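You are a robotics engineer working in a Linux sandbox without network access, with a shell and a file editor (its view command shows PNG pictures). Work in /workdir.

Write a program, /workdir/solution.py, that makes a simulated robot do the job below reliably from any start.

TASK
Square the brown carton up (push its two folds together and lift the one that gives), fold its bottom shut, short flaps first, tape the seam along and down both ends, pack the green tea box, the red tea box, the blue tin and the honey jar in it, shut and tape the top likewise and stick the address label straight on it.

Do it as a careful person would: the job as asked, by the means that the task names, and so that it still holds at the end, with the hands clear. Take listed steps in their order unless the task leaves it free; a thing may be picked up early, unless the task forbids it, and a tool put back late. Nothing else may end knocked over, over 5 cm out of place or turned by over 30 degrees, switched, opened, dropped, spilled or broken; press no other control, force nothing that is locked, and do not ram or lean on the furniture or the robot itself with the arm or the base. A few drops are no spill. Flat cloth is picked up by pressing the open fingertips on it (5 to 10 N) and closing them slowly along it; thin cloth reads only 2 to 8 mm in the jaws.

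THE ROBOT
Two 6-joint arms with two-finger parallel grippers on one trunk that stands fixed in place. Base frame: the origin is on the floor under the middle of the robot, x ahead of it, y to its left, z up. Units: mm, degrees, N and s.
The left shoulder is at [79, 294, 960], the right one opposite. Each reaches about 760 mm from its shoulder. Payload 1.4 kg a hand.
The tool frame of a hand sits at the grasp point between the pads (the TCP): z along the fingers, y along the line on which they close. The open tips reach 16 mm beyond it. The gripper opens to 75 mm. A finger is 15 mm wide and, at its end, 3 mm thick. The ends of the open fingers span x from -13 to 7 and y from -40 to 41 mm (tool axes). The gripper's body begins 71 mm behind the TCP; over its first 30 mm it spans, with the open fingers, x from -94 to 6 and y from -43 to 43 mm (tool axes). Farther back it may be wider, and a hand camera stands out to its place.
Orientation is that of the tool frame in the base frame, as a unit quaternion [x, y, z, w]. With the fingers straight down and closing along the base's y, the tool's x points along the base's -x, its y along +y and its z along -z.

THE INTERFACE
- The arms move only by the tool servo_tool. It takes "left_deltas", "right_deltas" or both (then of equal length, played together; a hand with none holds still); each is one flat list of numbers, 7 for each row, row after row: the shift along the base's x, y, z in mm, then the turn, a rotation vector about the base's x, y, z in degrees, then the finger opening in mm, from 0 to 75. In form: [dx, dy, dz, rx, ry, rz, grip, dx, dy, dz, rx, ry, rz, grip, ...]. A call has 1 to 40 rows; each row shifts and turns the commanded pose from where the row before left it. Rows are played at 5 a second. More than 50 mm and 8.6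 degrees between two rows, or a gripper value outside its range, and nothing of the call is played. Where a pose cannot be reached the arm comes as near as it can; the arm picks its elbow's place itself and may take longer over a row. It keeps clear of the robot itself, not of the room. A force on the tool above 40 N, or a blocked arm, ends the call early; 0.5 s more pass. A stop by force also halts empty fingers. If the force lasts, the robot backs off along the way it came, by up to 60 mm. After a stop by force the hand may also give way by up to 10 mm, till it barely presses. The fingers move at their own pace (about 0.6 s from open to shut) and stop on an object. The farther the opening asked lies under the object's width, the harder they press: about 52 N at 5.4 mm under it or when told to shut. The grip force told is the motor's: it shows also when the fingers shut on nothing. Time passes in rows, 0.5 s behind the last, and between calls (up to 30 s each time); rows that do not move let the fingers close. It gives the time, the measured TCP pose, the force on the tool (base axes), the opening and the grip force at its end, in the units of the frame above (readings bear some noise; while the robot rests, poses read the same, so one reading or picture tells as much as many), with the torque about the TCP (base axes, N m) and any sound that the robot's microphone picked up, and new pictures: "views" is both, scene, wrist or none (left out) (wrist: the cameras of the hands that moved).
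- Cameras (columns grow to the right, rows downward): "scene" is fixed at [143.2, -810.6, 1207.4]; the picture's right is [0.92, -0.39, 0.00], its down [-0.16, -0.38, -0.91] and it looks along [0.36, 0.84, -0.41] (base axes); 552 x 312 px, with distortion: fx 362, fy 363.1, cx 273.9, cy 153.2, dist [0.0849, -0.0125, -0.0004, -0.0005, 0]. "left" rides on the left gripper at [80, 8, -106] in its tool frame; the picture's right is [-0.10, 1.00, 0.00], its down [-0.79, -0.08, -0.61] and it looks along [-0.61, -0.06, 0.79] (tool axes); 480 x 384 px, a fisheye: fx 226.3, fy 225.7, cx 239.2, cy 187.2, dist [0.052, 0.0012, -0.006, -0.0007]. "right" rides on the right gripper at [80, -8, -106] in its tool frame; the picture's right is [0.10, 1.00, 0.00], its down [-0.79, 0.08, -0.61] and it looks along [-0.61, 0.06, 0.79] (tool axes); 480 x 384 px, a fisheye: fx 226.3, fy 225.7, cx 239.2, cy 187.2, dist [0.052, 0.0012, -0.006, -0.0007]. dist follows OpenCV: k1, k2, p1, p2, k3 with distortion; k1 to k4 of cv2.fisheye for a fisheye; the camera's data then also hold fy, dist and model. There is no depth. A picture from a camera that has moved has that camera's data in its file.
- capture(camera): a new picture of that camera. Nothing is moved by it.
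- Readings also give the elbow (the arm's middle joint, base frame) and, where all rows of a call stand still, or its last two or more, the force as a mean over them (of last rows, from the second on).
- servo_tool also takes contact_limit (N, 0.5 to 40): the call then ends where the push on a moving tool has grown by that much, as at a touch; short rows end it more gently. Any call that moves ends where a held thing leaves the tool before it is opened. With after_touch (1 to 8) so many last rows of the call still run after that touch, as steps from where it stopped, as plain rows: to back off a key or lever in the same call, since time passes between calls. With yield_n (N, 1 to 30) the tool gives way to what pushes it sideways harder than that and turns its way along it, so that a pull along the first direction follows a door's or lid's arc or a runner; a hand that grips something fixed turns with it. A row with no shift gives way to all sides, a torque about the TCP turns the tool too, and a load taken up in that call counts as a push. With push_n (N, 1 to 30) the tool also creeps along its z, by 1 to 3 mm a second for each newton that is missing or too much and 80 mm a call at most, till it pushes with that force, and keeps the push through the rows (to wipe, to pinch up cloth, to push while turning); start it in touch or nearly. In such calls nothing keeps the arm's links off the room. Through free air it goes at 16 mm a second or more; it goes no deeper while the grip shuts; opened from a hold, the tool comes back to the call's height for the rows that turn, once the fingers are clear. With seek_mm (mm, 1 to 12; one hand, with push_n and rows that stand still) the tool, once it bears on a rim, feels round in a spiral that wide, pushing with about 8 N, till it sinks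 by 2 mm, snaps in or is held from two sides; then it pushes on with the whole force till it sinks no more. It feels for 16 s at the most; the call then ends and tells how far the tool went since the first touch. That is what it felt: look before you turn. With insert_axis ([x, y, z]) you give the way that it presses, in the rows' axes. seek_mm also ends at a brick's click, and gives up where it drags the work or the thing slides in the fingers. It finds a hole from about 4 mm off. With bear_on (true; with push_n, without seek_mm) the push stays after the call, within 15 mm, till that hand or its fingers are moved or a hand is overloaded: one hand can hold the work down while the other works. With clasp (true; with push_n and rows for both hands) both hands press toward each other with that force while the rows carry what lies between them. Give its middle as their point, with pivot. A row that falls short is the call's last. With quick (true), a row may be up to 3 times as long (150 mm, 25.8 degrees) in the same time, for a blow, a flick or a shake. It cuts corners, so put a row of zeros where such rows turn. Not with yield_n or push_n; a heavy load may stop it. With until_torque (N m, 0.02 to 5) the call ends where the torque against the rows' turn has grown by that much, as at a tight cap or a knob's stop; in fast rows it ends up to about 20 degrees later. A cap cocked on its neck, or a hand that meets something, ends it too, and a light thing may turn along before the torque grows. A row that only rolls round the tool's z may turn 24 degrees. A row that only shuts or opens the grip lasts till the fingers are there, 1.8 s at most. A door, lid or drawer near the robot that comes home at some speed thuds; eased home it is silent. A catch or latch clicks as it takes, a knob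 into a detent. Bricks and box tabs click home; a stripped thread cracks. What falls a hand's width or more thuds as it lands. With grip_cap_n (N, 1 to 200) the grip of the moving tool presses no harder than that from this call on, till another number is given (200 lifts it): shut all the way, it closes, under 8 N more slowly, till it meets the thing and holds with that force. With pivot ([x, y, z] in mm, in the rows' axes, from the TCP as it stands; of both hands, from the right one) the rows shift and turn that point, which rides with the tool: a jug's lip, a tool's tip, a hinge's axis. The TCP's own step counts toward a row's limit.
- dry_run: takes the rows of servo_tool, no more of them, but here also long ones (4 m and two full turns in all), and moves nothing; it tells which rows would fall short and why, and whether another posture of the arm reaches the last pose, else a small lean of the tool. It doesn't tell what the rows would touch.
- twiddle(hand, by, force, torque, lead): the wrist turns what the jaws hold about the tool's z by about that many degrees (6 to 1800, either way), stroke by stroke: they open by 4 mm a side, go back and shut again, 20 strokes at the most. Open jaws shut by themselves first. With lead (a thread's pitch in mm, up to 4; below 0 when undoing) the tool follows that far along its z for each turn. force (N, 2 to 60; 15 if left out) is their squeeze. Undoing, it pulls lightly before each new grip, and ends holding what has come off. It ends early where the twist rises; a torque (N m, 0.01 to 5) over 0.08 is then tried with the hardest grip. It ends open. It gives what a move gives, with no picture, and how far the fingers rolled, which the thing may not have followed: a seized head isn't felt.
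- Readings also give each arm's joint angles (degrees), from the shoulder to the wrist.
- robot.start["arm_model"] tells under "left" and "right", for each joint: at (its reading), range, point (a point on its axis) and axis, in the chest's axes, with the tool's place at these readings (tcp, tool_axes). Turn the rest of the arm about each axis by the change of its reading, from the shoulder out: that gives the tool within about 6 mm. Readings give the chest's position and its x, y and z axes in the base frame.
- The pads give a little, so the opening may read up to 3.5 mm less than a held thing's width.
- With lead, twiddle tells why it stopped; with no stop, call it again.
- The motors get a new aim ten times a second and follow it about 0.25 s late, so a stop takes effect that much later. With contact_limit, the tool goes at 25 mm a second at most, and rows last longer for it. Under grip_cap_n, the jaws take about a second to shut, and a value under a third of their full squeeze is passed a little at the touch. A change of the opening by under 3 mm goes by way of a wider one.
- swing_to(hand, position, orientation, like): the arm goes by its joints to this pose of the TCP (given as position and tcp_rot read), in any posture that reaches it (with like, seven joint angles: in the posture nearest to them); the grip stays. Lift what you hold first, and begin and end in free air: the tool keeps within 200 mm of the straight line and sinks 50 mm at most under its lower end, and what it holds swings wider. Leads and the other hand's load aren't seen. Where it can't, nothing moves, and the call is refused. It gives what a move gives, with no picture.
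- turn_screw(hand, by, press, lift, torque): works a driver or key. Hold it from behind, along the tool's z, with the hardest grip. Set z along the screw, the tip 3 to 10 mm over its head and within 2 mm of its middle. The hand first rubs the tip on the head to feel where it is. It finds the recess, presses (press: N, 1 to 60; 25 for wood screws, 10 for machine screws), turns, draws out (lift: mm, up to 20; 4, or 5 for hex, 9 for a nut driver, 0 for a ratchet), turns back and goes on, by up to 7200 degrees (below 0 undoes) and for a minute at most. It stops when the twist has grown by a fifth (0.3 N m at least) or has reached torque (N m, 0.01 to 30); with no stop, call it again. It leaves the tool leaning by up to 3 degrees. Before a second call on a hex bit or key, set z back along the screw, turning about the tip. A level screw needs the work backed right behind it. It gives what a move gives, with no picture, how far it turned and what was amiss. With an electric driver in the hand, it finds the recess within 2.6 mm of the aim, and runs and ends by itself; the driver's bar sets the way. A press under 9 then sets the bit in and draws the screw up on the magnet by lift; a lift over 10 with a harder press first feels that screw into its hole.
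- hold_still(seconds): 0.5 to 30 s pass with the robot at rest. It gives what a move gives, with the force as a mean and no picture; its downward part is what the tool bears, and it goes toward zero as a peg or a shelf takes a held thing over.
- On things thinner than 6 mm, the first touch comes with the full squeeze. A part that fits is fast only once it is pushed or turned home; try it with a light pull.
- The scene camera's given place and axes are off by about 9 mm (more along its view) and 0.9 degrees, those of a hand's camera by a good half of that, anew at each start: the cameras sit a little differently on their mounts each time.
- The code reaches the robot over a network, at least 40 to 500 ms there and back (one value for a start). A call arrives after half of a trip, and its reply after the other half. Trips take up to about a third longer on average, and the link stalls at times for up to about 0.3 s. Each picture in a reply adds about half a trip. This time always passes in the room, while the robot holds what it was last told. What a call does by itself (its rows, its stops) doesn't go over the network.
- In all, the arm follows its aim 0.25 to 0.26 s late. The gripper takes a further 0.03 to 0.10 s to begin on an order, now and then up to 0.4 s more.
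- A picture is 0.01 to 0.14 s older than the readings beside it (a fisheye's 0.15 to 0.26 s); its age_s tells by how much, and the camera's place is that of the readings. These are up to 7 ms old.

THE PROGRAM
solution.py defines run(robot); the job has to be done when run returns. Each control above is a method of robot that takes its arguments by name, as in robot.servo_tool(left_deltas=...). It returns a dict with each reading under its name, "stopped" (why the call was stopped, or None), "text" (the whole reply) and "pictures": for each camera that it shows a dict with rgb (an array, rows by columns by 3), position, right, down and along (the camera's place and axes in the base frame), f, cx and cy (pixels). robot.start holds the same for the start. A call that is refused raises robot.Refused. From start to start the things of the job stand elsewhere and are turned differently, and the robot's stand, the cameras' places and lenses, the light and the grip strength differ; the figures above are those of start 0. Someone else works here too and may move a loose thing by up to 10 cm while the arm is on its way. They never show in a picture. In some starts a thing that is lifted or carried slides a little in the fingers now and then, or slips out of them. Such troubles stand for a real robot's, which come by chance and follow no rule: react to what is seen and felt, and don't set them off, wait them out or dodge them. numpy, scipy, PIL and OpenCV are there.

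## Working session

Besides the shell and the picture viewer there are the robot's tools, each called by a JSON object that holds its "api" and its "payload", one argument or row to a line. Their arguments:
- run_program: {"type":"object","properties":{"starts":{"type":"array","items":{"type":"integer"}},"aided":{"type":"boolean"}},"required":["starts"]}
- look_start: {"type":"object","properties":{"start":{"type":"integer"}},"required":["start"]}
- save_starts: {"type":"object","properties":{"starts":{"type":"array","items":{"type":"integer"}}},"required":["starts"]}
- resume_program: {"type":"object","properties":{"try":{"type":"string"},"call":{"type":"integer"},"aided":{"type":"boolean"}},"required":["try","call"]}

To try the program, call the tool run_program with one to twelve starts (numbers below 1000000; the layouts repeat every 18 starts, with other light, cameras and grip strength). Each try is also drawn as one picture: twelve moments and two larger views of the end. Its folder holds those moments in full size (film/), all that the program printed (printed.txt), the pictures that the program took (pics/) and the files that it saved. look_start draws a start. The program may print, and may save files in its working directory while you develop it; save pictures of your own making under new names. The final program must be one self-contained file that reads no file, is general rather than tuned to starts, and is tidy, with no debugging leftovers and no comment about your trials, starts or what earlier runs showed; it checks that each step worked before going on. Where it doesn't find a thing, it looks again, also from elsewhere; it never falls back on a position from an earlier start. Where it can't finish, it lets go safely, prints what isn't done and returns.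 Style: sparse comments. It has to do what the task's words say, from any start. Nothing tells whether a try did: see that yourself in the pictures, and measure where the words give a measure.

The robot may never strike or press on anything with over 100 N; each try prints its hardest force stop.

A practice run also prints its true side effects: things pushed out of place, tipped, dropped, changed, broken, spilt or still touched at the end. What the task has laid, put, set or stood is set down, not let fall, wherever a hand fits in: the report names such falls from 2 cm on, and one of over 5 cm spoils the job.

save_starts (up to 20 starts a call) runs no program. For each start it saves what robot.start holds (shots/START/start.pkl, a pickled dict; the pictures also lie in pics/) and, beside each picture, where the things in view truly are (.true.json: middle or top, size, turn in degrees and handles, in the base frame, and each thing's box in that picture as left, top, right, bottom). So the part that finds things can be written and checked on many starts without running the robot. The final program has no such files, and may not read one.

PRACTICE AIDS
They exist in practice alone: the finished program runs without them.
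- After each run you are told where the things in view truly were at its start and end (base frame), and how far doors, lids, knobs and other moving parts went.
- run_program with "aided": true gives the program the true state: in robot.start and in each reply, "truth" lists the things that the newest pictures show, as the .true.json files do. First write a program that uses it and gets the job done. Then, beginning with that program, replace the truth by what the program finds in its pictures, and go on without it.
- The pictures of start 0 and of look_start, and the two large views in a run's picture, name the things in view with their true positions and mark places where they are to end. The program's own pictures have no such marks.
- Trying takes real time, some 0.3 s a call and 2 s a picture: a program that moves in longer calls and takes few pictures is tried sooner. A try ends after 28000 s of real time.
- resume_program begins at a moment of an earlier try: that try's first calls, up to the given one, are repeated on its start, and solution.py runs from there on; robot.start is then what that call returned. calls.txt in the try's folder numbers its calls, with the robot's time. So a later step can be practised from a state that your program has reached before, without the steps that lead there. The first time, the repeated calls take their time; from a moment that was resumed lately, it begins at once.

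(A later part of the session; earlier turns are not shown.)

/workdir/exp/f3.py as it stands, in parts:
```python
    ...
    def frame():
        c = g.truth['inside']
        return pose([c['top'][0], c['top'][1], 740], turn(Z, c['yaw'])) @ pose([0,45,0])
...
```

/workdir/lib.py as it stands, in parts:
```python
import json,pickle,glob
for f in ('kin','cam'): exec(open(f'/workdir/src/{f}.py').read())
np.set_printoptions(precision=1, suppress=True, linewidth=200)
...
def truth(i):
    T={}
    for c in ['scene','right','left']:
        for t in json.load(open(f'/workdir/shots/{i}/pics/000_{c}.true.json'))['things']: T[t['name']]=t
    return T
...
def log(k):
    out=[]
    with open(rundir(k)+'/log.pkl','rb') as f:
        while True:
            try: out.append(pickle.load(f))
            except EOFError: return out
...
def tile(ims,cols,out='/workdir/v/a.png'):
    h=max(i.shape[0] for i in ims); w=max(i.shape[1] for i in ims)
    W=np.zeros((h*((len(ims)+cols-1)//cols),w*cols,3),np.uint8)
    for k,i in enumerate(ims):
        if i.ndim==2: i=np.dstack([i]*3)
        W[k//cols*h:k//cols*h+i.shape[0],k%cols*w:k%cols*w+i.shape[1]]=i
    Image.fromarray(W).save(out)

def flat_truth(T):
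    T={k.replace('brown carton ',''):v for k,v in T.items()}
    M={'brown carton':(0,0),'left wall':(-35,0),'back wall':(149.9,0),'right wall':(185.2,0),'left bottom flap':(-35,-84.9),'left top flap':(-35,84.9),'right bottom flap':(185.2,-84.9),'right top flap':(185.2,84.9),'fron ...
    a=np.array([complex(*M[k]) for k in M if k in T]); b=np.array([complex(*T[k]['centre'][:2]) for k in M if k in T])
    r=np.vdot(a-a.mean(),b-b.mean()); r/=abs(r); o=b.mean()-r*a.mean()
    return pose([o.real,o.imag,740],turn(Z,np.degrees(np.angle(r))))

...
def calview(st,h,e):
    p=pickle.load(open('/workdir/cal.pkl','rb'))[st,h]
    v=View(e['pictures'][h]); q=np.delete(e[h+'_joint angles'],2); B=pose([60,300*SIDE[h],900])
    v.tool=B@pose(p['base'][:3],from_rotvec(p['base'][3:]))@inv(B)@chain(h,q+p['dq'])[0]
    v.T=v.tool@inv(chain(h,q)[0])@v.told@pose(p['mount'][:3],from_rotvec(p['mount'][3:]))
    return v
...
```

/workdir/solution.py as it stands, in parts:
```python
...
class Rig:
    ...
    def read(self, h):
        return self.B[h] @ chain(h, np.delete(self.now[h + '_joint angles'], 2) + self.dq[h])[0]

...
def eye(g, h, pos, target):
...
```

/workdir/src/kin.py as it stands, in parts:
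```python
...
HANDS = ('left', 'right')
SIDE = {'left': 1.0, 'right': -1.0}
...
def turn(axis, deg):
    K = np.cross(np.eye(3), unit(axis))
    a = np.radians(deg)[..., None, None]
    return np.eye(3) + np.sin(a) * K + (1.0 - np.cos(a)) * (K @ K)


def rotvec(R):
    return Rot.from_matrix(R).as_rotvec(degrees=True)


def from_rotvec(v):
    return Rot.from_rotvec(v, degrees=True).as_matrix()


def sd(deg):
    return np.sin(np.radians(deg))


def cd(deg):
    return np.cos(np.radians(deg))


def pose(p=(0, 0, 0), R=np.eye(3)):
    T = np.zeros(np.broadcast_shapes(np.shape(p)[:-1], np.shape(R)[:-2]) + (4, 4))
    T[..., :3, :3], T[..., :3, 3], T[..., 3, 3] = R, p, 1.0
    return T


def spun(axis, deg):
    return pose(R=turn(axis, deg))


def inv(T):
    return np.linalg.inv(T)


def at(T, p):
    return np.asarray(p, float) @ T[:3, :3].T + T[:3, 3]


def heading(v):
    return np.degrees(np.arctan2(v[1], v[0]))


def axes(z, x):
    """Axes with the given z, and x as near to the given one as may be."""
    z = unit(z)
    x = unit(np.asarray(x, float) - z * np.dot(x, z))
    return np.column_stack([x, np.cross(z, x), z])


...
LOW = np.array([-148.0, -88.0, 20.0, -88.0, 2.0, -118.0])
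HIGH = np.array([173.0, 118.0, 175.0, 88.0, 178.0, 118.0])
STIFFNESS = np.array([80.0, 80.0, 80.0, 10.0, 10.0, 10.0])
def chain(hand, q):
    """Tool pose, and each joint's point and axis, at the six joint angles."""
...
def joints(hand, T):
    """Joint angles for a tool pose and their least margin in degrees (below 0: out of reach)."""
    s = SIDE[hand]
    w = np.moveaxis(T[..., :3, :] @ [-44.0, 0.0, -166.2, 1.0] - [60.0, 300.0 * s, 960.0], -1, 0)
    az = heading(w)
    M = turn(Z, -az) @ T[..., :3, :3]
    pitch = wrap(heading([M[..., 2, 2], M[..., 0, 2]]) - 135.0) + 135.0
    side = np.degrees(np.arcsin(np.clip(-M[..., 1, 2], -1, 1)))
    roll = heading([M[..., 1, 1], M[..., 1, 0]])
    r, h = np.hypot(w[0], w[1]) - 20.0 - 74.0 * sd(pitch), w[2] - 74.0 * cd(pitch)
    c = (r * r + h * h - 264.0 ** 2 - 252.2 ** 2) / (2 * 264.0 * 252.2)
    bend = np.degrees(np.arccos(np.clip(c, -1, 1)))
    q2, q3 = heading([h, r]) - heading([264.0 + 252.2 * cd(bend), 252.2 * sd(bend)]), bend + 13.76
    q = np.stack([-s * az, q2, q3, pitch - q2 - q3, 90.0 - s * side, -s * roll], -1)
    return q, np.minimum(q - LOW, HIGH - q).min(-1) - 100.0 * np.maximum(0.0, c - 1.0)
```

```bash
cd /workdir && cat > src/body.py <<'E'


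TABLE = 740.0
FINGER = np.array([(2, 14.5, 1.6), (-8, 14.5, 1.6), (3, 3, 3), (-19, 3, 3), (1, -11, 4.5), (-15, -11, 4.5),
                   (-31, -11, 4.5), (0, -27, 7), (-22, -27, 7), (-43, -27, 7), (-5, -45, 12), (-32, -45, 12),
                   (-57, -45, 12), (-5, -61, 12), (-42, -62, 12), (-80, -62, 12)])
PALM = np.array([(x, y, -79, 14) for x in (-8, -44, -80) for y in (-30, 0, 30)]
                + [(-44, 0, -112, 30), (-44, 0, -150, 32), (-44, 0, -188, 34), (-80, 0, -105, 16),
                   (0, 0, -126, 10), (25, 0, -124, 11), (52, 0, -122, 12), (82, 0, -116, 22)], float)
RADII = np.concatenate([FINGER[:, 2], FINGER[:, 2], PALM[:, 3], [42, 44, 36, 36, 40, 45, 55, 45, 45]])
ROOM = np.concatenate([np.tile(np.clip(0.14 * (16 - FINGER[:, 1]), 2, 12), 2), np.full(len(PALM), 14), np.full(9, 20)])
TIPS = np.array([0, 1, len(FINGER), len(FINGER) + 1])


def box(T, lo, hi):
    lo, hi = np.array(lo, float), np.array(hi, float)
    return inv(T @ pose((lo + hi) / 2)), np.abs(hi - lo) / 2


def gaps(P, boxes):
    """Distance of each point from the nearest box."""
    flat = P.reshape(-1, 3).T
    best = np.full(flat.shape[1], 1e3)
    for T, half in boxes:
        d = np.abs(T[:3, :3] @ flat + T[:3, 3:]) - half[:, None]
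        best = np.minimum(best, np.sqrt((np.maximum(d, 0) ** 2).sum(0)) + np.minimum(d.max(0), 0))
    return best.reshape(P.shape[:-1])


STAND = box(np.eye(4), [-300, -420, 788], [168, 420, 860])
TOP = box(np.eye(4), [0, -2000, 0], [2000, 2000, TABLE])


class Arm:
    """Geometry of one arm. Joint angles are as read; poses are as they truly are."""

    def __init__(self, hand):
        self.hand = hand
        self.base = np.eye(4)
        self.offset = np.zeros(6)
        self.mount = np.eye(4)
        self.hold()

    def hold(self, balls=np.zeros((0, 4)), weight=0.0, centre=(0, 0, 0)):
        self.held, self.weight, self.centre = np.array(balls, float), weight, centre
        self.radii = np.concatenate([RADII, self.held[:, 3]])
        self.room = np.concatenate([ROOM, np.full(len(balls), 10.0)])

    def tool(self, q):
        return self.base @ chain(self.hand, q + self.offset)[0]

    def solve(self, T):
        q, margin = joints(self.hand, inv(self.base) @ T)
        q = q - self.offset
        return q, np.minimum(np.minimum(q - LOW, HIGH - q).min(-1), margin + 5.0)

    def give(self, q, force, point):
        """How far the joints must be aimed past q to put this force on a point of the tool."""
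        T, P, A = chain(self.hand, q + self.offset)
        arms = (T[..., :3, :3] @ np.asarray(point, float)[..., None])[..., 0] + T[..., :3, 3]
        torque = (A * np.cross(arms[..., None, :] - P, np.asarray(force, float)[..., None, :])).sum(-1)
        return np.degrees(torque / 1000.0 / STIFFNESS)

    def balls(self, q, grip):
        T, P, A = chain(self.hand, q + self.offset)
        fingers = [np.column_stack([FINGER[:, 0], s * (grip / 2 + FINGER[:, 2]), FINGER[:, 1]]) for s in (1, -1)]
        place = lambda p: p @ np.swapaxes(T[..., :3, :3], -1, -2) + T[..., None, :3, 3]
        _, p2, p3, p4, p5, _ = np.moveaxis(P, -2, 0)
        links = ([p5 + 65.0 * SIDE[self.hand] * A[..., 4, :]] + [p4 + t * (p3 - p4) for t in np.linspace(0, 1, 6)]
                 + [p3 + t * (p2 - p3) for t in (0.3, 0.6)])
        return at(self.base, np.concatenate([place(np.vstack(fingers + [PALM[:, :3]])), np.stack(links, -2),
                                             place(self.held[:, :3])], -2))

    def clearance(self, q, grip, boxes, touched=(), other=None):
        """Least gap round the arm as a share of what is wanted; the fingertips may meet the touched boxes."""
        P = self.balls(q, grip)
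        gap = gaps(P, touched)
        gap[..., TIPS] = 1e3
        gap = np.minimum(gap, gaps(P, boxes))
        if other is not None:
            Q, radii = other
            square = (P * P).sum(-1)[..., None] + (Q * Q).sum(-1)[..., None, :] - 2 * P @ np.swapaxes(Q, -1, -2)
            gap = np.minimum(gap, (np.sqrt(np.abs(square)) - radii).min(-1) - 10.0)
        return ((gap - self.radii) / self.room).min(-1)


LENGTH, WIDTH, HEIGHT, BOARD, FLAP = 220.0, 150.0, 101.0, 3.5, 75.0


class Carton:
    """The squared carton: T lies in its middle, with x along its length and z toward the end being worked on."""

    def __init__(self, T, near=(0, 0, 0, 0), far=(0, 0, 0, 0)):
        self.T, self.near, self.far = T, list(near), list(far)

    @staticmethod
    def hinge(k, angle=0.0, end=1):
        """Frame of flap k (even: short): x along its crease, y out of the carton, z toward its edge."""
        out, up = (WIDTH / 2, HEIGHT / 2) if k % 2 else (LENGTH / 2, HEIGHT / 2 - BOARD)
        return spun(Z, 90.0 * k - 90.0) @ spun(Y, 90.0 - 90.0 * end) @ pose([0, out, up]) @ spun(X, angle)

    def boxes(self, near=None):
        found = []
        for k in range(4):
            half = (LENGTH if k % 2 else WIDTH) / 2
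            found.append(box(self.T @ self.hinge(k), [-half - BOARD, 0, -HEIGHT], [half + BOARD, BOARD, 0]))
            for end, angles in ((1, self.near if near is None else near), (-1, self.far)):
                found.append(box(self.T @ self.hinge(k, angles[k], end), [-half, 0, 0], [half, BOARD, FLAP]))
        return found
E
cat > src/rig.py <<'E'


class Failed(Exception):
    pass


FRICTION = np.array([0.13, 0.35, 0.25, 0.2, 0.2, 0.25])
ATTITUDES = np.array([turn(Z, az) @ turn(Y, 180.0 - lean) @ turn(Z, roll)
                      for lean in range(0, 91, 10)
                      for az in np.linspace(0, 360, max(1, int(34 * sd(lean))), endpoint=False)
                      for roll in range(0, 360, 20)])


def other(hand):
    return HANDS[hand == 'left']


def short(value, wanted):
    return np.maximum(0.0, 1.0 - value / wanted)


class Rig:
    """Moves both arms along joint paths."""

    def __init__(self, robot):
        self.robot = robot
        self.arm = {h: Arm(h) for h in HANDS}
        self.take(robot.start)
        self.sent = dict(self.q)
        self.aim = dict(self.q)
        self.bias = {h: np.zeros(6) for h in HANDS}
        self.drag = {h: np.zeros(6) for h in HANDS}
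        self.grip = {h: 75.0 for h in HANDS}
        self.dice = np.random.default_rng(0)

    def take(self, reply):
        self.now = reply
        self.q = {h: np.delete(reply[h + '_joint angles'], 2) for h in HANDS}

    def tool(self, h):
        return self.arm[h].tool(self.q[h])

    def shape(self, h, q=None):
        return self.arm[h].balls(self.q[h] if q is None else q, self.grip[h]), self.arm[h].radii

    def reach(self, h, T, force=(0, 0, 0), point=(0, 0, 0)):
        q, margin = self.arm[h].solve(T)
        if margin < -1.5:
            raise Failed(f'the {h} arm cannot reach {T[:3, 3].round()}')
        return q + self.arm[h].give(q, force, point)

    def move(self, step=20.0, grip=None, rest=0, **options):
        """Takes each named hand through its joint angles or poses; with both, they pass their points together."""
        paths = {h: options.pop(h) for h in HANDS if h in options}
        paths = {h: [self.aim[h]] + [p if np.ndim(p) == 1 else self.reach(h, p)
                                     for p in (path if isinstance(path, list) else [path])] for h, path in paths.items()}
        for h in paths:
            self.grip[h] = float(self.grip[h] if grip is None else grip.get(h, self.grip[h]) if isinstance(grip, dict) else grip)
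        rows = []
        for k in range(1, max(map(len, paths.values()))):
            legs = {h: (p[min(k - 1, len(p) - 1)], p[min(k, len(p) - 1)]) for h, p in paths.items()}
            count = 1
            for h, (a, b) in legs.items():
                T = chain(h, np.linspace(a, b, 9))[0]
                way = np.linalg.norm(np.diff(T[:, :3, 3], axis=0), axis=1).max() / step
                spin = np.linalg.norm(rotvec(T[1:, :3, :3] @ np.swapaxes(T[:-1, :3, :3], 1, 2)), axis=1).max() / 6.5
                count = max(count, int(np.ceil(8 * max(way, spin))), int(np.ceil(np.abs(b - a).max() / 8)))
            rows += [{h: a + (b - a) * (i + 1) / count for h, (a, b) in legs.items()} for i in range(count)]
        rows += rows[-1:] * rest
        views = options.pop('views', 'none')
        for k in range(0, len(rows), 40):
            self.play(rows[k:k + 40], dict(options, views=views if k + 40 >= len(rows) else 'none'))

    def play(self, rows, options):
        for h in rows[0]:
            arm, deltas = self.arm[h], []
            for row in rows:
                self.drag[h] = np.clip(self.drag[h] + 2.0 * (row[h] - self.aim[h]), -FRICTION, FRICTION)
                q = row[h] + self.bias[h] + self.drag[h] + arm.give(row[h], arm.weight * Z, arm.centre)
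                q = np.clip(q, LOW, HIGH)
                A, B = chain(h, self.sent[h])[0], chain(h, q)[0]
                deltas += [*(B[:3, 3] - A[:3, 3]), *rotvec(B[:3, :3] @ A[:3, :3].T), self.grip[h]]
                self.aim[h], self.sent[h] = row[h], q
            options[h + '_deltas'] = [float(d) for d in deltas]
        self.take(self.robot.servo_tool(**options))
        if self.now['stopped'] or 'out of reach' in self.now['text']:
            for h in rows[0]:
                self.aim[h] = self.sent[h] = self.q[h]
            raise Failed('a move was cut short')

    def settle(self, rounds=2, **goals):
        """Trims the aim in free air until the hands are where they should be."""
        goals = {h: g if np.ndim(g) == 1 else self.reach(h, g) for h, g in goals.items()}
        if any(np.abs(q - self.aim[h]).max() > 1e-6 for h, q in goals.items()):
            self.move(step=12.0, **goals)
        for _ in range(rounds):
            off = {h: q for h, q in goals.items()
                   if np.linalg.norm((self.arm[h].tool(q) - self.tool(h))[:3, 3]) > 1.2}
            for h, q in off.items():
                self.bias[h] = np.clip(self.bias[h] + q - self.q[h], -2.5, 2.5)
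            if off:
                self.move(**off)

    def route(self, h, goal, boxes, grip):
        arm, start, rest = self.arm[h], self.aim[h], self.shape(other(h))
        ends = arm.clearance(np.array([start, goal]), grip, boxes, other=rest)
        weights = np.array([1.0, 1.0, 0.8, 0.5, 0.4, 0.2])

        def fault(nodes, spacing):
            along = np.concatenate([[0], np.cumsum(np.linalg.norm(np.diff(nodes, axis=0) * weights, axis=1) + 1e-6)])
            s = np.linspace(0, along[-1], int(along[-1] / spacing) + 3)
            q = np.column_stack([np.interp(s, along, column) for column in nodes.T])
            wanted = np.minimum(1.5, np.minimum(ends[0] + 0.08 * s, ends[1] + 0.08 * (along[-1] - s)) - 0.2)
            return max(0.0, (wanted - arm.clearance(q, grip, boxes, other=rest)).max()), along[-1]

        best = np.linspace(start, goal, 4)
        bad, length = fault(best, 1.2)
        for k in range(900 * (bad > 0)):
            nodes = best.copy() if k % 4 else np.linspace(start, goal, 4)
            noise = self.dice.normal(size=(2, 6)) * self.dice.integers(0, 2, (2, 1)) + self.dice.normal(size=6) * (k % 3 == 0)
            nodes[1:3] = np.clip(nodes[1:3] + noise * self.dice.choice([2.0, 5.0, 12.0]) / np.sqrt(weights), LOW + 3, HIGH - 3)
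            rough = fault(nodes, 8.0)
            if 200 * rough[0] + rough[1] < 200 * bad + length:
                fine = fault(nodes, 1.2)
                if 200 * fine[0] + fine[1] < 200 * bad + length:
                    best, (bad, length) = nodes, fine
            if bad == 0 and k > 60:
                break
        if bad > 0.9:
            raise Failed(f'the {h} arm finds no free way')
        return list(best[1:])

    def travel(self, h, goal, boxes, grip=None, **options):
        goal = goal if np.ndim(goal) == 1 else self.reach(h, goal)
        grip = self.grip[h] if grip is None else grip
        self.move(**{h: self.route(h, goal, boxes, grip)}, **{'step': 32.0, **options}, grip=grip)

    def stance(self, h, tip, marks, grip, boxes, liking, rivals=None, choices=ATTITUDES, free=True):
        """Best attitude for taking a point of the tool through marks of (frame, force, touched boxes).

        The attitude is fixed in the marks' frames. Returns its cost and the tool's pose in such a frame.
        """
        arm = self.arm[h]

        def costs(R, keep):
            G = pose(R=R) @ pose(-np.asarray(tip(R) if callable(tip) else tip, float))
            point = inv(G)[:, :3, 3]
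            cost, solved = liking(R) + np.zeros(len(R)), []
            worst = np.full(len(R), 90.0)
            for T, force, _ in marks:
                q, margin = arm.solve(T @ G)
                aimed = q + arm.give(q, force, point)
                worst = np.minimum(worst, np.minimum(margin, np.minimum(aimed - LOW, HIGH - aimed).min(-1) + 2))
                solved.append((q, aimed))
            cost += 3.0 * short(worst, 9.0) ** 2 + 0.2 * short(worst, 30.0)
            order = np.argsort(cost)[:keep]
            order = order[cost[order] < cost[order[0]] + 5.0]
            room = np.full(len(order), 9.0)
            for k, ((q, aimed), (_, force, touched)) in enumerate(zip(solved, marks)):
                rival = rivals and rivals[min(k, len(rivals) - 1)]
                room = np.minimum(room, arm.clearance(q[order], grip, boxes, touched, rival))
                if np.any(force):
                    room = np.minimum(room, arm.clearance(aimed[order], grip, [STAND], other=rival))
                alive = room > min(0.0, room.max() - 0.5)
                order, room = order[alive], room[alive]
            cost = cost[order] + 3.0 * short(room, 1.0) ** 2 + 0.2 * short(room, 2.0)
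            return cost.min(), G[order[np.argmin(cost)]]

        cost, G = costs(choices, 700)
        for spread in (6.0, 3.0) * free:
            noise = self.dice.normal(size=(60, 3)) * spread
            noise[0] = 0
            cost, G = costs(from_rotvec(noise) @ G[:3, :3], 60)
        return cost, G
E
cat > src/dev.py <<'E'


import pickle, time, glob, os
np.set_printoptions(precision=1, suppress=True, linewidth=200, legacy='1.25')
_print = print
def print(*a):
    with open('out.txt', 'a') as f: _print(' '.join(str(x) for x in a).replace('. ', ' ').replace('.]', ']').replace('   ', ' ').replace('  ', ' ').replace('[ ', '['), file=f)

class DevRig(Rig):
    def __init__(self, robot, st=None, res=None):
        self.truth, self.n, self.live = {}, 0, False
        Rig.__init__(self, robot)
        if st is not None:
            cal = pickle.load(open('/workdir/cal.pkl', 'rb'))
            for h in HANDS:
                p = cal[st, h]; B = pose([60, 300*SIDE[h], 900]); a = self.arm[h]
                a.base = B @ pose(p['base'][:3], from_rotvec(p['base'][3:])) @ inv(B); a.offset = p['dq']; a.mount = pose(p['mount'][:3], from_rotvec(p['mount'][3:]))
            self.truth = pickle.load(open('/workdir/layouts.pkl', 'rb'))[st % 18]
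        if res:
            with open(glob.glob('/workdir/runs/%03d_start%s' % (res[0], st if st is not None else '*'))[0] + '/log.pkl', 'rb') as f:
                while True:
                    e = pickle.load(f)
                    for t in e.get('truth', []): self.truth[t['name'].replace('brown carton ', '')] = dict(t, n=e['n'])
                    if e['n'] == res[1]: break
            self.n, self.grip = e['n'], e['grip']
            if 'cmd' in e:
                self.sent = {h: self.arm[h].solve(e['cmd'][h])[0] for h in HANDS}; self.aim = dict(self.sent)
            else:
                for k in ('sent', 'aim', 'bias', 'drag'): setattr(self, k, e[k])
                for h in HANDS: self.arm[h].__dict__.update(e['arms'][h])
        self.live = True
        self.note(self.now)
    def take(self, r):
        Rig.take(self, r)
        if self.live:
            self.n += 1
            odd = [l[:170] for l in r['text'].split('\n') if l and not l.startswith(('left_', 'right_', 'time_s', 'chest')) and 'joints allow' not in l]
            if odd: print('   #%d' % self.n, odd)
            self.note(r)
    def note(self, r):
        for t in r.get('truth', []): self.truth[t['name'].replace('brown carton ', '')] = dict(t, n=self.n)
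        e = {k: v for k, v in r.items() if k != 'text'}
        e.update(n=self.n, arms={h: self.arm[h].__dict__ for h in HANDS}, **{k: getattr(self, k) for k in ('sent', 'aim', 'bias', 'drag', 'grip')})
        with open('log.pkl', 'ab') as f: pickle.dump(e, f)
    def carton(self):
        """True frame of the carton: middle, x = u (right), y toward back wall reversed, z toward the top flaps."""
        return true_carton({k: t for k, t in self.truth.items() if t.get('n') == self.n} or self.truth)
    def show(self, tag='', hands=HANDS, tips=None, K=None):
        s = '#%d t%.0f %s' % (self.n, self.now['time_s'], tag)
        for h in hands:
            p = at(self.tool(h), (tips or {}).get(h, [-3, 0, 16]))
            s += ' | %s %s F%s' % (h[0], (p if K is None else at(inv(K), p)).round(), np.round(self.now[h + '_wrist_force']))
        T = {k: t for k, t in self.truth.items() if t.get('n') == self.n}
        C = self.carton()
        if C is not None: s += ' | C %s y%.0f up%.0f' % (C[:3, 3].round(), heading(C[:3, 0]), np.degrees(np.arcsin(C[2, 2])))
        s += ' ' + ' '.join('%s%.0f' % (''.join(w[0] for w in k.split()[:2]), t['now']) for k, t in sorted(T.items()) if 'now' in t and abs(t['now']) > 1.5 and k not in ('back wall', 'right wall' if 'left wall' in T else ''))
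        print(s)

def true_carton(T):
    a = [T[k]['now'] if k != 'back wall' else 180 - T[k]['now'] for k in ('left wall', 'right wall', 'back wall') if k in T]
    a = a[0] if a else 90.0
    e = np.array([cd(a), 0, sd(a)]); n = np.array([sd(a), 0, -cd(a)]); o = -75 * e
    side = {'front': (o, -Z, 50.75), 'back': (o + 150 * e, Z, 50.75), 'left': (-110 * X, -n, 47.25), 'right': (110 * X, n, 47.25)}
    A, B, D, E = [], [], [], []
    for k, (c, out, hv) in side.items():
        name = 'brown carton' if k == 'front' else k + ' wall'
        if name in T: A.append(c + 1.75 * out); B.append(T[name]['centre'])
        if k != 'front' and name in T: D.append(-Y); E.append(T[name]['axis'])
        for end, s in (('top', 1), ('bottom', -1)):
            t = T.get('%s %s flap' % (k, end))
            if t: A.append(c + s * hv * Y); B.append(t['pivot']); D.append(np.cross(s * Y, -out)); E.append(t['axis'])
    if len(A) < 2: return None
    A, B = np.array(A), np.array(B, float)
    R = Rot.align_vectors(np.vstack([B - B.mean(0), 60 * np.array(E)]), np.vstack([A - A.mean(0), 60 * np.array(D)]))[0].as_matrix()
    true_carton.res = (B - B.mean(0)) @ R - (A - A.mean(0))
    return pose(B.mean(0) - R @ A.mean(0), R @ np.column_stack([X, -Z, Y]))

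def true_boxes(g, skip=()):
    out = [STAND, TOP]
    for k, t in g.truth.items():
        if k in ('green tea box', 'red tea box', 'blue tin', 'honey jar', 'address label', 'label feeder', 'red tape gun', 'carton leaflet') and k not in skip:
            T = pose(t['centre'], turn(Z, t['yaw'])); h = np.array(t['size']) / 2
            if k == 'carton leaflet': out.append(box(T @ spun(X, -36), [-210, -2, -165], [210, 60, 165]))
            else: out.append(box(T, -h, h))
    return out
E
cat > mk <<'E'
#!/bin/bash
cd /workdir; cat src/kin.py src/cam.py src/body.py src/rig.py src/dev.py "$@" > solution.py; python3 -m py_compile solution.py; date
E
cat > fake.py <<'E'
import sys,os
from lib import *
class Fake:
    class Refused(Exception): pass
    fake=True
    def __init__(s,st,res=None):
        s.start=dict(start(st)); s.start['truth']=list(truth(st).values())
        if res:
            s.start=[dict(e) for e in log((res[0],st)) if e['n']==res[1]][0]
        s.start['text']=''; s.start['stopped']=None
        s.T={h:chain(h,s.start['sent'][h] if 'sent' in s.start else np.delete(s.start[h+'_joint angles'],2))[0] for h in HANDS}; s.t=0
    def servo_tool(s,**k):
        r=dict(s.start)
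        for h in HANDS:
            for row in np.reshape(k.get(h+'_deltas',[]),(-1,7)):
                assert np.linalg.norm(row[:3])<50 and np.linalg.norm(row[3:6])<8.6,row
                s.T[h]=pose(s.T[h][:3,3]+row[:3],from_rotvec(row[3:6])@s.T[h][:3,:3]); s.t+=.2
            r[h+'_joint angles']=list(np.insert(joints(h,s.T[h])[0],2,0))
        r['time_s']=s.t; r['pictures']={}
        return r
    def capture(s,**k): return s.servo_tool()
    hold_still=capture
os.makedirs('/tmp/fake',exist_ok=True); os.chdir('/tmp/fake'); os.system('rm -f *; touch out.txt')
a=[int(x) for x in sys.argv[1:]]
ns={}; exec(compile(open('/workdir/solution.py').read(),'/workdir/solution.py','exec'),ns)
try: ns['run'](Fake(a[0],a[1:]))
finally: os.system('grep -v "^#" out.txt | cut -c1-160 | head -40')
E
python - <<'E'
from lib import *
exec(open('src/body.py').read());exec(open('src/rig.py').read());exec(open('src/dev.py').read()); print=_print
Ls={}
for s in range(18):
    T=truth(s)
    for d in glob.glob(f'runs/0[0-2]*_start{s}'):
        if os.path.exists(d+'/log.pkl'):
            for e in log((int(d[5:8]),s)):
                for t in e.get('truth',[]): T.setdefault(t['name'],t)
    Ls[s]={k.replace('brown carton ',''):t for k,t in T.items()}
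pickle.dump(Ls,open('layouts.pkl','wb'))
e=log(28)[-1]; T={t['name'].replace('brown carton ',''):t for t in e['truth']}
print(true_carton(T).round(2)); print(true_carton.res, list(T))
E
```

```text
Traceback (most recent call last):
  File "<stdin>", line 9, in <module>
AttributeError: 'list' object has no attribute 'get'
```

```bash
cd /workdir && sed -i "s/for f in ('kin','cam'): exec(open(f'\/workdir\/src\/{f}.py').read())/for f in ('kin','cam','body','rig','dev'): exec(compile(open(f'\/workdir\/src\/{f}.py').read(),f'\/workdir\/src\/{f}.py','exec'))\nprint=_print/" lib.py && python - <<'E'
from lib import *
Ls={}
for s in range(18):
    T=truth(s)
    for d in sorted(glob.glob(f'runs/0[0-2]*_start{s}')):
        if os.path.exists(d+'/log.pkl'):
            for e in log((int(d[5:8]),s)):
              for e in (e if isinstance(e,list) else [e]):
                if isinstance(e,dict):
                  for t in e.get('truth',[]): T.setdefault(t['name'],t)
    Ls[s]={k.replace('brown carton ',''):t for k,t in T.items()}
pickle.dump(Ls,open('layouts.pkl','wb'))
e=log(28)[-1]; T={t['name'].replace('brown carton ',''):t for t in e['truth']}
print(true_carton(T).round(2)); print(true_carton.res, list(T))
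E
```

```text
[[  -0.2    0.     1.   451.5]
 [  -1.    -0.    -0.2 -180.2]
 [   0.    -1.     0.   818.9]
 [   0.     0.     0.     1. ]]
[[-0.4 -0.1 -0.2]
 [ 0.4 -0.  -1.9]
 [ 0.   0.  -0.6]
 [-0.8 -0.1  1.1]
 [-0.1 -0.   1.2]
 [-0.2 -0.   0.2]
 [-1.8  0.5  0.2]
 [-0.2 -0.1 -0. ]
 [ 1.4 -0.7 -0. ]
 [ 1.7  0.5  0.1]] ['brown carton', 'green tea box', 'inside', 'red tea box', 'blue tin', 'honey jar', 'address label', 'right bottom flap', 'right wall', 'back bottom flap', 'left bottom flap', 'back wall', 'right top flap', 'left wall', 'front bottom flap', 'back top flap']
```

```bash
cd /workdir && python - <<'E'
s=open('src/body.py').read()
s=s.replace("@ pose([0, out, up])","@ pose([0, out + BOARD / 2, up])").replace("[-half - BOARD, 0, -HEIGHT], [half + BOARD, BOARD, 0]","[-half - BOARD, -2, -HEIGHT], [half + BOARD, 2, 0]").replace("[-half, 0, 0], [half, BOARD, FLAP]","[-half, -2, 0], [half, 2, FLAP]")
open('src/body.py','w').write(s)
s=open('src/dev.py').read()
s=s.replace("A.append(c + s * hv * Y)","A.append(c + s * hv * Y + 1.75 * out)")
open('src/dev.py','w').write(s)
E
cat > exp/g1.py <<'E'

TIP = np.array([-3., 0, 16])
def run(robot):
    g = DevRig(robot, 1, (28, 25))
    K = g.carton(); C = Carton(K); B = true_boxes(g)
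    c0 = K[:3, 3]; u = K[:3, 0]
    c1 = np.array([420, -180, 740 + 126.])
    def way(t):
        a = 90*t
        c = c0 + t*(c1 - c0); c[2] = 740 + 126*sd(a) + 79*cd(a) + 20
        return pose(c, turn(u, -a) @ K[:3, :3])
    path = [K] + [way(t) for t in np.linspace(0, 1, 7)] + [pose([0, 0, -23]) @ way(1)]
    G = {}
    for h in HANDS:
        s = SIDE[h]
        ch = np.array([turn(X, phi) @ axes(s*X, Y) @ turn(Y, tau) for phi in range(0, 360, 15) for tau in range(-45, 40, 5)])
        marks = [(T @ pose([-s*113.5, 0, 0]), s*9*u, Carton(T).boxes()) for T in path]
        t0 = time.time()
        cost, G[h] = g.stance(h, TIP, marks, 70, B, lambda R: .2*np.abs(R[:, 2, 1]), choices=ch, free=False)
        print(h, cost, K[:3,:3] @ G[h][:3, 2], K[:3,:3] @ G[h][:3, 1], time.time() - t0)
    def P(h, T, off=0, F=0): return g.reach(h, T @ pose([-SIDE[h]*(113.5 + off), 0, 0]) @ G[h], SIDE[h]*F*T[:3, 0], TIP)
    for h in HANDS: g.travel(h, P(h, K, 20), B + C.boxes(), 70)
    g.settle(**{h: P(h, K, 10) for h in HANDS}); g.show('', K=K)
    g.move(6, **{h: [P(h, K, 0), P(h, K, 0, 9)] for h in HANDS}, views='scene'); g.show('', K=g.carton())
    g.move(12, **{h: [P(h, T, 0, 9) for T in path[1:5]] for h in HANDS}, views='scene'); g.show('', K=g.carton())
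    g.move(12, **{h: [P(h, T, 0, 9) for T in path[5:]] for h in HANDS}); g.show('', K=g.carton())
    g.move(6, **{h: [P(h, path[-1], 0), P(h, path[-1], 20)] for h in HANDS}, views='scene'); g.show('', K=g.carton())
E
./mk exp/g1.py && time python fake.py 1 28 25
```

```text
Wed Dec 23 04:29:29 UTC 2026
left 6.244777082285621 [-0.1 -1 -0.2] [0.9 -0.1 0.5] 0.022571802139282227
right 0.24037470230955577 [0.7 0.7 -0.1] [0.3 -0 1 ] 0.027500629425048828
real	0m1.799s
user	0m1.784s
sys	0m0.187s
```

```bash
cd /workdir && cat > exp/g1.py <<'E'

TIP = np.array([-3., 0, 16])
def run(robot):
    g = DevRig(robot, 1, (28, 25))
    K = g.carton(); C = Carton(K); B = true_boxes(g)
    c0 = K[:3, 3]; u = K[:3, 0]
    c1 = np.array([420, -180, 740 + 126.])
    def way(t):
        a = 90*t
        c = c0 + t*(c1 - c0); c[2] = 740 + 126*sd(a) + 79*cd(a) + 20
        return pose(c, turn(u, -a) @ K[:3, :3])
    path = [K] + [way(t) for t in np.linspace(0, 1, 7)] + [pose([0, 0, -23]) @ way(1)]
    G = {}; grip = dict(left=0, right=70)
    def fr(h, T, off=0):
        F = T @ pose([-SIDE[h]*(113.5 + off), 0, 0])
        return F if h == 'right' else pose(F[:3, 3])
    for h in HANDS:
        s = SIDE[h]
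        ch = np.array([turn(X, phi) @ axes(s*X, Y) @ turn(Y, tau) for phi in range(0, 360, 15) for tau in range(-45, 40, 5)])
        marks = [(fr(h, T), s*8*u, Carton(T).boxes()) for T in path]
        t0 = time.time()
        if h == 'right': cost, G[h] = g.stance(h, TIP, marks, 70, B, lambda R: .2*np.abs(R[:, 2, 1]) + .5*(1+R[:,0,2]), choices=ch, free=False)
        else: cost, G[h] = g.stance(h, TIP, marks, 0, B, lambda R: 1 - R[:, :, 2] @ u)
        print(h, cost, (fr(h,K) @ G[h])[:3, 2], (fr(h,K) @ G[h])[:3, 0], time.time() - t0)
    def P(h, T, off=0, F=0): return g.reach(h, fr(h, T, off) @ G[h], SIDE[h]*F*T[:3, 0], TIP)
    for h in HANDS: g.travel(h, P(h, K, 20), B + C.boxes(), grip[h])
    g.settle(**{h: P(h, K, 12) for h in HANDS}); g.show('', K=K)
    g.move(6, **{h: [P(h, K, 3), P(h, K, 3, 8)] for h in HANDS}, views='scene'); g.show('', K=g.carton())
    g.move(12, **{h: [P(h, T, 3, 8) for T in path[1:5]] for h in HANDS}, views='scene'); g.show('', K=g.carton())
    g.move(12, **{h: [P(h, T, 3, 8) for T in path[5:]] for h in HANDS}); g.show('', K=g.carton())
    g.move(6, **{h: [P(h, path[-1], 3), P(h, path[-1], 25)] for h in HANDS}, views='scene'); g.show('', K=g.carton())
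E
./mk exp/g1.py && time python fake.py 1 28 25
```

```text
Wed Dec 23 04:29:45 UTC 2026
left 0.09545154035041507 [0 -0.9 -0.4] [-0.8 0.2 -0.5] 0.21974444389343262
right 0.33079868016505987 [0.7 0.7 -0.1] [-0.7 0.7 0.2] 0.01836228370666504
real	0m2.204s
user	0m2.276s
sys	0m0.120s
```

{"api": "resume_program", "payload": {
  "try": "runs/028_start1",
  "call": 25,
  "aided": true
}}

```text
start 1: the program ran to its end; ended at 96 s after 9 calls; force stops 0; side effects: none; picture: runs/030_start1/film.png
truly, at the start (base frame, mm): brown carton middle [440.0, -215.0, 742.0], turned -95.0 degrees; green tea box middle [342.0, 27.0, 760.0], turned -152.0 degrees; brown carton inside top [395.0, -211.0, 818.0], turned -95.0 degrees; red tea box middle [365.0, 185.0, 760.0], turned -87.0 degrees; blue tin middle [459.0, 51.0, 760.0], turned 12.0 degrees; honey jar middle [484.0, 183.0, 760.0], turned 153.0 degrees; address label middle [583.0, 72.0, 815.0], turned -76.0 degrees; brown carton left bottom flap middle [358.0, -173.0, 748.0], turned to 0.0 degrees (shut 90.0, open 0.0); brown carton front bottom flap middle [351.0, -208.0, 742.0], turned to 0.0 degrees (shut 90.0, open 0.0); brown carton left wall middle [443.0, -180.0, 748.0], turned to 2.0 degrees (shut 90.0, open 0.0); brown carton back bottom flap middle [339.0, -357.0, 751.0], turned to 0.0 degrees (shut 90.0, open 0.0); brown carton left top flap middle [527.0, -187.0, 748.0], turned to 0.0 degrees (shut 90.0, open 0.0); brown carton back wall middle [428.0, -364.0, 751.0], turned to 178.0 degrees (shut 90.0, open 0.0); brown carton right bottom flap middle [340.0, -393.0, 744.0], turned to -0.0 degrees (shut 90.0, open 0.0); brown carton right wall middle [425.0, -400.0, 744.0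], turned to 2.0 degrees (shut 90.0, open 0.0); brown carton back top flap middle [516.0, -372.0, 751.0], turned to 0.0 degrees (shut 90.0, open 0.0)
truly, at the end (base frame, mm): brown carton middle [341.0, -163.0, 866.0], turned -97.0 degrees; green tea box middle [342.0, 27.0, 760.0], turned -152.0 degrees; red tea box middle [365.0, 185.0, 760.0], turned -87.0 degrees; brown carton left wall middle [429.0, -66.0, 866.0], turned to 85.9 degrees (shut 90.0, open 0.0); brown carton right wall middle [404.0, -289.0, 866.0], turned to 85.9 degrees (shut 90.0, open 0.0); brown carton left bottom flap middle [429.0, -66.0, 951.0], turned to 0.0 degrees (shut 90.0, open 0.0); brown carton right bottom flap middle [404.0, -288.0, 951.0], turned to 1.5 degrees (shut 90.0, open 0.0); brown carton right top flap middle [403.0, -288.0, 782.0], turned to 0.0 degrees (shut 90.0, open 0.0); brown carton left top flap middle [429.0, -66.0, 782.0], turned to -0.0 degrees (shut 90.0, open 0.0); brown carton back wall middle [492.0, -191.0, 866.0], turned to 94.1 degrees (shut 90.0, open 0.0); brown carton front bottom flap middle [341.0, -163.0, 955.0], turned to 0.0 degrees (shut 90.0, open 0.0); brown carton back bottom flap middle [492.0, -191.0, 955.0], turned to -0.8 degrees (shut 90.0, open 0.0); brown carton back top flap middle [492.0, -191.0, 778.0], turned to 0.2 degrees (shut 90.0, open 0.0); brown carton front top flap middle [341.0, -163.0, 778.0], turned to 0.9 degrees (shut 90.0, open 0.0); carton leaflet middle [706.0, -317.0, 873.0], turned -94.0 degrees; red tape gun middle [425.0, -641.0, 769.0], turned 3.0 degrees
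truly, parts that move: brown carton left bottom flap turns from 90 (shut) to 0 (open) degrees: 0 at the start, 0 to 0 on the way, 0 at the end; brown carton front bottom flap turns from 90 (shut) to 0 (open) degrees: 0 at the start, -0.6 to 0 on the way, 0 at the end; brown carton left wall turns from 90 (shut) to 0 (open) degrees: 2 at the start, 2 to 135.1 on the way, 85.9 at the end; brown carton back bottom flap turns from 90 (shut) to 0 (open) degrees: 0 at the start, -0.8 to 0 on the way, -0.8 at the end; brown carton left top flap turns from 90 (shut) to 0 (open) degrees: 0 at the start, 0 to 0 on the way, -0 at the end; brown carton back wall turns from 90 (shut) to 0 (open) degrees: 178 at the start, 45 to 178 on the way, 94.1 at the end; brown carton right bottom flap turns from 90 (shut) to 0 (open) degrees: -0 at the start, -0 to 3.5 on the way, 1.5 at the end; brown carton right wall turns from 90 (shut) to 0 (open) degrees: 2 at the start, 2 to 135.1 on the way, 85.9 at the end
```

```bash
cd /workdir && ./last && ./pv 4 .8 '0[1-9]*_scene'
```

```text
runs/030_start1 04:31:04
left 0.09449327332901698 [0 -0.9 -0.4] [-0.8 0.2 -0.5] 0.17418169975280762
right 0.33197472815913875 [0.7 0.7 -0.1] [-0.7 0.7 0.2] 0.01784229278564453
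#30 t85 | l [-126 -0 1] F[-2 0 1] | r [125 1 0] F[-0 -1 1] | C [452 -180 819] y-100 up-0 lw92
#31 t87 | l [-111 -2 -2] F[0 8 0] | r [117 -0 0] F[-0 -6 -2] | C [451 -177 819] y-101 up-0 lw90
#32 t91 | l [-112 -2 4] F[2 6 -2] | r [117 -2 0] F[-2 -6 -1] | C [433 -177 901] y-98 up-44 lw88
#33 t94 | l [-111 -4 6] F[-0 10 1] | r [117 -1 2] F[-2 -8 4] | C [416 -177 868] y-97 up-89 lw86
#34 t96 | l [-136 -11 4] F[-3 1 1] | r [141 1 11] F[-1 1 1] | C [416 -177 866] y-97 up-90 lw86
```

View /workdir/v/a.png

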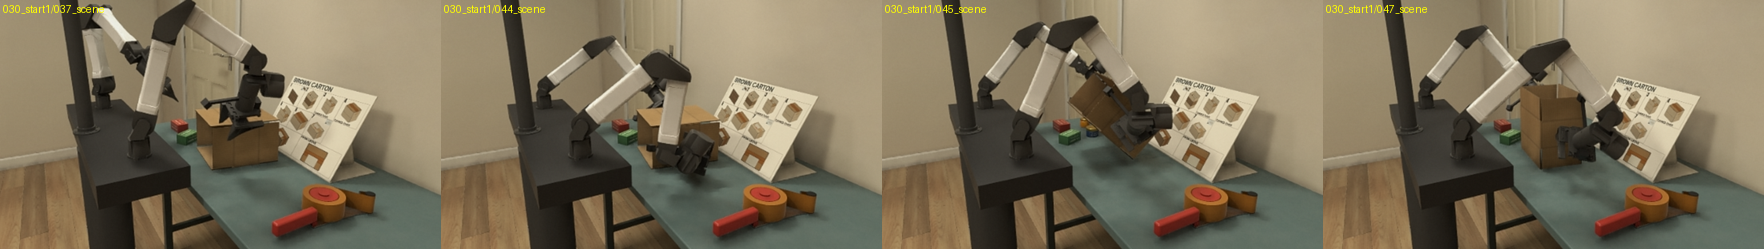

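```bash
cd /workdir && cat > exp/g2.py <<'E'

TIP = np.array([-3., 0, 16])
def upright(g):
    K = g.carton()
    return pose(K[:3, 3], turn(Z, heading(K[:3, 0])))
def run(robot):
    g = DevRig(robot, 1, (30, 34))
    B = true_boxes(g)
    K = upright(g); C = Carton(K)
    k = dict(left=2, right=0); G = {}
    def fr(h, a, off=0):
        H = K @ C.hinge(k[h], a)
        return pose(at(H, [0, 4 + off, 52]), turn(H[:3, 0], .25*a)), -H[:3, 1]
    A = np.linspace(0, 125, 6); riv = None
    for h in HANDS:
        marks = [(fr(h, a)[0], 2*fr(h, a)[1], C.boxes([a, 0, a, 0])) for a in A]
        cost, G[h] = g.stance(h, TIP, marks, 0, B, lambda R: .3*(1 - np.abs(R[:, :, 0] @ K[:3, 1])), riv)
        riv = [(g.arm[h].balls(g.reach(h, m[0] @ G[h]), 0), RADII) for m in marks]
        print(h, cost, G[h][:3, 2], G[h][:3, 0])
    def P(h, a, off=0, F=0): T, n = fr(h, a, off); return g.reach(h, T @ G[h], F*n, TIP)
    for h in HANDS: g.travel(h, P(h, 0, 20), B + C.boxes(), 0)
    g.settle(**{h: P(h, 0, 10) for h in HANDS}); g.show('', K=K)
    for a0 in (0, 30, 60, 90):
        g.move(8, **{h: [P(h, a, 0, 2) for a in range(a0, a0+36, 5)] for h in HANDS}); g.show(a0+35, K=upright(g))
    g.move(**g.aim, views='scene'); g.take(robot.hold_still(seconds=20)); g.show('held', K=upright(g))
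    for a in (110, 90, 70, 50):
        g.move(8, **{h: P(h, a) for h in HANDS}); g.show(a, K=upright(g))
    g.move(**g.aim, views='scene')
E
./mk exp/g2.py && time python fake.py 1 30 34
```

```text
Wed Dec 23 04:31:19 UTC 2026
left 1.1765396099761412 [0.3 -0.7 -0.7] [-0.9 -0.5 0.1]
right 0.8575833218757825 [0.4 0.5 -0.8] [-0.9 0.4 -0.2]
real	0m1.849s
user	0m1.774s
sys	0m0.195s
```

{"api": "resume_program", "payload": {
  "try": "runs/030_start1",
  "call": 34,
  "aided": true
}}

```text
start 1: the program ran to its end; ended at 144 s after 16 calls; force stops 0; side effects: none; picture: runs/031_start1/film.png
truly, at the start (base frame, mm): brown carton middle [440.0, -215.0, 742.0], turned -95.0 degrees; green tea box middle [342.0, 27.0, 760.0], turned -152.0 degrees; brown carton inside top [395.0, -211.0, 818.0], turned -95.0 degrees; red tea box middle [365.0, 185.0, 760.0], turned -87.0 degrees; blue tin middle [459.0, 51.0, 760.0], turned 12.0 degrees; honey jar middle [484.0, 183.0, 760.0], turned 153.0 degrees; address label middle [583.0, 72.0, 815.0], turned -76.0 degrees; brown carton left bottom flap middle [358.0, -173.0, 748.0], turned to 0.0 degrees (shut 90.0, open 0.0); brown carton front bottom flap middle [351.0, -208.0, 742.0], turned to 0.0 degrees (shut 90.0, open 0.0); brown carton left wall middle [443.0, -180.0, 748.0], turned to 2.0 degrees (shut 90.0, open 0.0); brown carton back bottom flap middle [339.0, -357.0, 751.0], turned to 0.0 degrees (shut 90.0, open 0.0); brown carton left top flap middle [527.0, -187.0, 748.0], turned to 0.0 degrees (shut 90.0, open 0.0); brown carton back wall middle [428.0, -364.0, 751.0], turned to 178.0 degrees (shut 90.0, open 0.0); brown carton right bottom flap middle [340.0, -393.0,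 744.0], turned to -0.0 degrees (shut 90.0, open 0.0); brown carton right wall middle [425.0, -400.0, 744.0], turned to 2.0 degrees (shut 90.0, open 0.0); brown carton back top flap middle [516.0, -372.0, 751.0], turned to 0.0 degrees (shut 90.0, open 0.0)
truly, at the end (base frame, mm): brown carton middle [324.0, -225.0, 866.0], turned -94.0 degrees; green tea box middle [342.0, 27.0, 760.0], turned -152.0 degrees; brown carton inside top [400.0, -230.0, 911.0], turned -94.0 degrees; red tea box middle [365.0, 185.0, 760.0], turned -87.0 degrees; blue tin middle [459.0, 51.0, 760.0], turned 12.0 degrees; honey jar middle [484.0, 183.0, 760.0], turned 153.0 degrees; address label middle [583.0, 72.0, 815.0], turned -76.0 degrees; brown carton left bottom flap middle [407.0, -125.0, 951.0], turned to 4.0 degrees (shut 90.0, open 0.0); brown carton right bottom flap middle [397.0, -310.0, 926.0], turned to 70.1 degrees (shut 90.0, open 0.0); brown carton front bottom flap middle [324.0, -225.0, 955.0], turned to 0.0 degrees (shut 90.0, open 0.0); brown carton back bottom flap middle [477.0, -244.0, 955.0], turned to -1.4 degrees (shut 90.0, open 0.0); brown carton left wall middle [408.0, -123.0, 866.0], turned to 86.9 degrees (shut 90.0, open 0.0); brown carton back wall middle [476.0, -243.0, 866.0], turned to 93.1 degrees (shut 90.0, open 0.0); brown carton right wall middle [393.0, -346.0, 866.0], turned to 86.9 degrees (shut 90.0, open 0.0); brown carton left top flap middle [408.0, -123.0, 782.0], turned to -0.0 degrees (shut 90.0, open 0.0); brown carton back top flap middle [476.0, -243.0, 778.0], turned to 0.6 degrees (shut 90.0, open 0.0)
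truly, parts that move: brown carton left bottom flap turns from 90 (shut) to 0 (open) degrees: 0 at the start, 0 to 15.4 on the way, 4 at the end; brown carton front bottom flap turns from 90 (shut) to 0 (open) degrees: 0 at the start, 0 to 0 on the way, 0 at the end; brown carton left wall turns from 90 (shut) to 0 (open) degrees: 2 at the start, 2 to 92.5 on the way, 86.9 at the end; brown carton back bottom flap turns from 90 (shut) to 0 (open) degrees: 0 at the start, -5.4 to 0 on the way, -1.4 at the end; brown carton left top flap turns from 90 (shut) to 0 (open) degrees: 0 at the start, 0 to 0 on the way, -0 at the end; brown carton back wall turns from 90 (shut) to 0 (open) degrees: 178 at the start, 87.5 to 178 on the way, 93.1 at the end; brown carton right bottom flap turns from 90 (shut) to 0 (open) degrees: -0 at the start, -0 to 115 on the way, 70.1 at the end; brown carton right wall turns from 90 (shut) to 0 (open) degrees: 2 at the start, 2 to 92.5 on the way, 86.9 at the end
solution.py:494: RuntimeWarning: invalid value encountered in arcsin
  if C is not None: s += ' | C %s y%.0f up%.0f' % (C[:3, 3].round(), heading(C[:3, 0]), np.degrees(np.arcsin(C[2, 2])))
```

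```bash
cd /workdir && ./last && ./pv 4 1 '0[1-9]*_scene'
```

```text
runs/031_start1 04:32:50
left 1.1765396099761412 [0.3 -0.7 -0.7] [-0.9 -0.5 0.1]
right 0.8575833218757825 [0.4 0.5 -0.8] [-0.9 0.4 -0.2]
#39 t107 | l [-126 1 98] F[-0 -1 0] | r [126 0 98] F[-0 1 -0] | C [416 -177 866] y-97 up-90 lw86
#40 t109 35 | l [-106 9 84] F[-5 8 -0] | r [96 0 90] F[-1 -6 4] | C [416 -178 866] y-96 up-90 lb15 lw86 rb23
#41 t112 65 | l [-109 15 67] F[-1 10 4] | r [77 3 78] F[-2 -5 7] | C [415 -182 866] y-96 up-90 bb-5 lb15 lw83 rb52
#42 t114 95 | l [-115 14 45] F[-3 11 2] | r [61 0 50] F[0 -3 6] | C [417 -196 866] y-96 upnan lb4 lw87 rb91
#43 t116 125 | l [-117 14 44] F[0 6 8] | r [45 1 22] F[-0 -2 2] | C [413 -206 866] y-96 up-90 lb6 lw87 rb115
#45 t138 held | l [-117 15 44] F[-1 6 8] | r [45 1 21] F[2 -0 4] | C [413 -206 866] y-96 up-90 lb6 lw87 rb115
#46 t139 110 | l [-118 16 45] F[-2 5 2] | r [8 3 33] F[-0 1 -1] | C [406 -230 866] y-96 up-90 lb4 lw87 rb70
#47 t140 90 | l [-120 16 48] F[3 -1 -0] | r [2 9 50] F[-2 -0 -2] | C [400 -234 866] y-94 up-90 lb4 lw87 rb70
#48 t142 70 | l [-123 15 68] F[3 -2 1] | r [6 8 67] F[-1 0 -0] | C [400 -234 866] y-94 up-90 lb4 lw87 rb70
#49 t143 50 | l [-133 16 83] F[3 -3 1] | r [17 8 83] F[-1 -0 -0] | C [400 -234 866] y-94 up-90 lb4 lw87 rb70
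```

```bash
cd /workdir && sed -i 's/np.degrees(np.arcsin(C\[2, 2\]))/np.degrees(np.arcsin(C[2, 2] * .99999))/' src/dev.py && cat > exp/g2.py <<'E'

TIP = np.array([-3., 0, 16])
def upright(g):
    K = g.carton()
    return pose(K[:3, 3], turn(Z, heading(K[:3, 0])))
def fold(g, B, k, top, base, hold, F0):
    K = upright(g); C = Carton(K, base); G = {}
    def fr(h, a, off=0):
        H = K @ C.hinge(k[h], a)
        return pose(at(H, [0, 4 + off, 60]), turn(H[:3, 0], .25*a)), -H[:3, 1]
    A = np.linspace(0, top, 6); riv = None
    for h in HANDS:
        marks = [(fr(h, a)[0], F0*fr(h, a)[1], C.boxes([a if i in k.values() else base[i] for i in range(4)])) for a in A]
        cost, G[h] = g.stance(h, TIP, marks, 0, B, lambda R: .3*(1 - np.abs(R[:, :, 0] @ (K @ C.hinge(k[h]))[:3, 0])), riv)
        riv = [(g.arm[h].balls(g.reach(h, m[0] @ G[h]), 0), RADII) for m in marks]
        print(h, cost, G[h][:3, 2], G[h][:3, 0])
    def P(h, a, off=0, F=0): T, n = fr(h, a, off); return g.reach(h, T @ G[h], F*n, TIP)
    for h in HANDS: g.travel(h, P(h, 0, 20), B + C.boxes(), 0)
    g.settle(**{h: P(h, 0, 8) for h in HANDS}); g.show('', K=K)
    F = {h: F0*.6 for h in HANDS}
    def step(a):
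        g.move(8, **{h: P(h, a, 0, F[h]) for h in HANDS}); g.show('%d %.1f %.1f' % (a, F['left'], F['right']), K=upright(g))
        for h in HANDS:
            T, n = fr(h, a); soft = (at(g.arm[h].tool(P(h, a, 0, 1)), TIP) - T[:3, 3]) @ n
            F[h] = np.clip(F[h] + (T[:3, 3] - at(g.tool(h), TIP)) @ n / soft, 0, 12)
    for a in list(range(8, top, 12)) + [top]: step(a)
    g.move(**g.aim, views='scene')
    for i in range(hold): g.take(g.robot.hold_still(seconds=30))
    for a in range(top-10, top-55, -10): step(a)
    g.move(**{h: P(h, 20, 20) for h in HANDS}, views='scene'); g.show()
def run(robot):
    g = DevRig(robot, 1, (30, 34))
    B = true_boxes(g)
    fold(g, B, dict(left=2, right=0), 115, [0]*4, 2, 6)
    fold(g, B, dict(left=3, right=1), 90, [85, 0, 85, 0], 2, 8)
E
./mk exp/g2.py && time python fake.py 1 30 34
```

```text
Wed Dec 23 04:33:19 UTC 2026
left 0.437543822638708 [0.2 -0.7 -0.7] [-0.9 -0.5 0.2]
right 0.24054926884653238 [0.3 0.7 -0.7] [-0.6 -0.4 -0.7]
left 0.0013735468959503172 [0.9 -0.2 -0.3] [0.2 1 -0 ]
right 26.858287114724636 [0.4 0.7 -0.6] [-0.9 0.3 -0.2]
real	0m5.385s
user	0m5.257s
sys	0m0.208s
```

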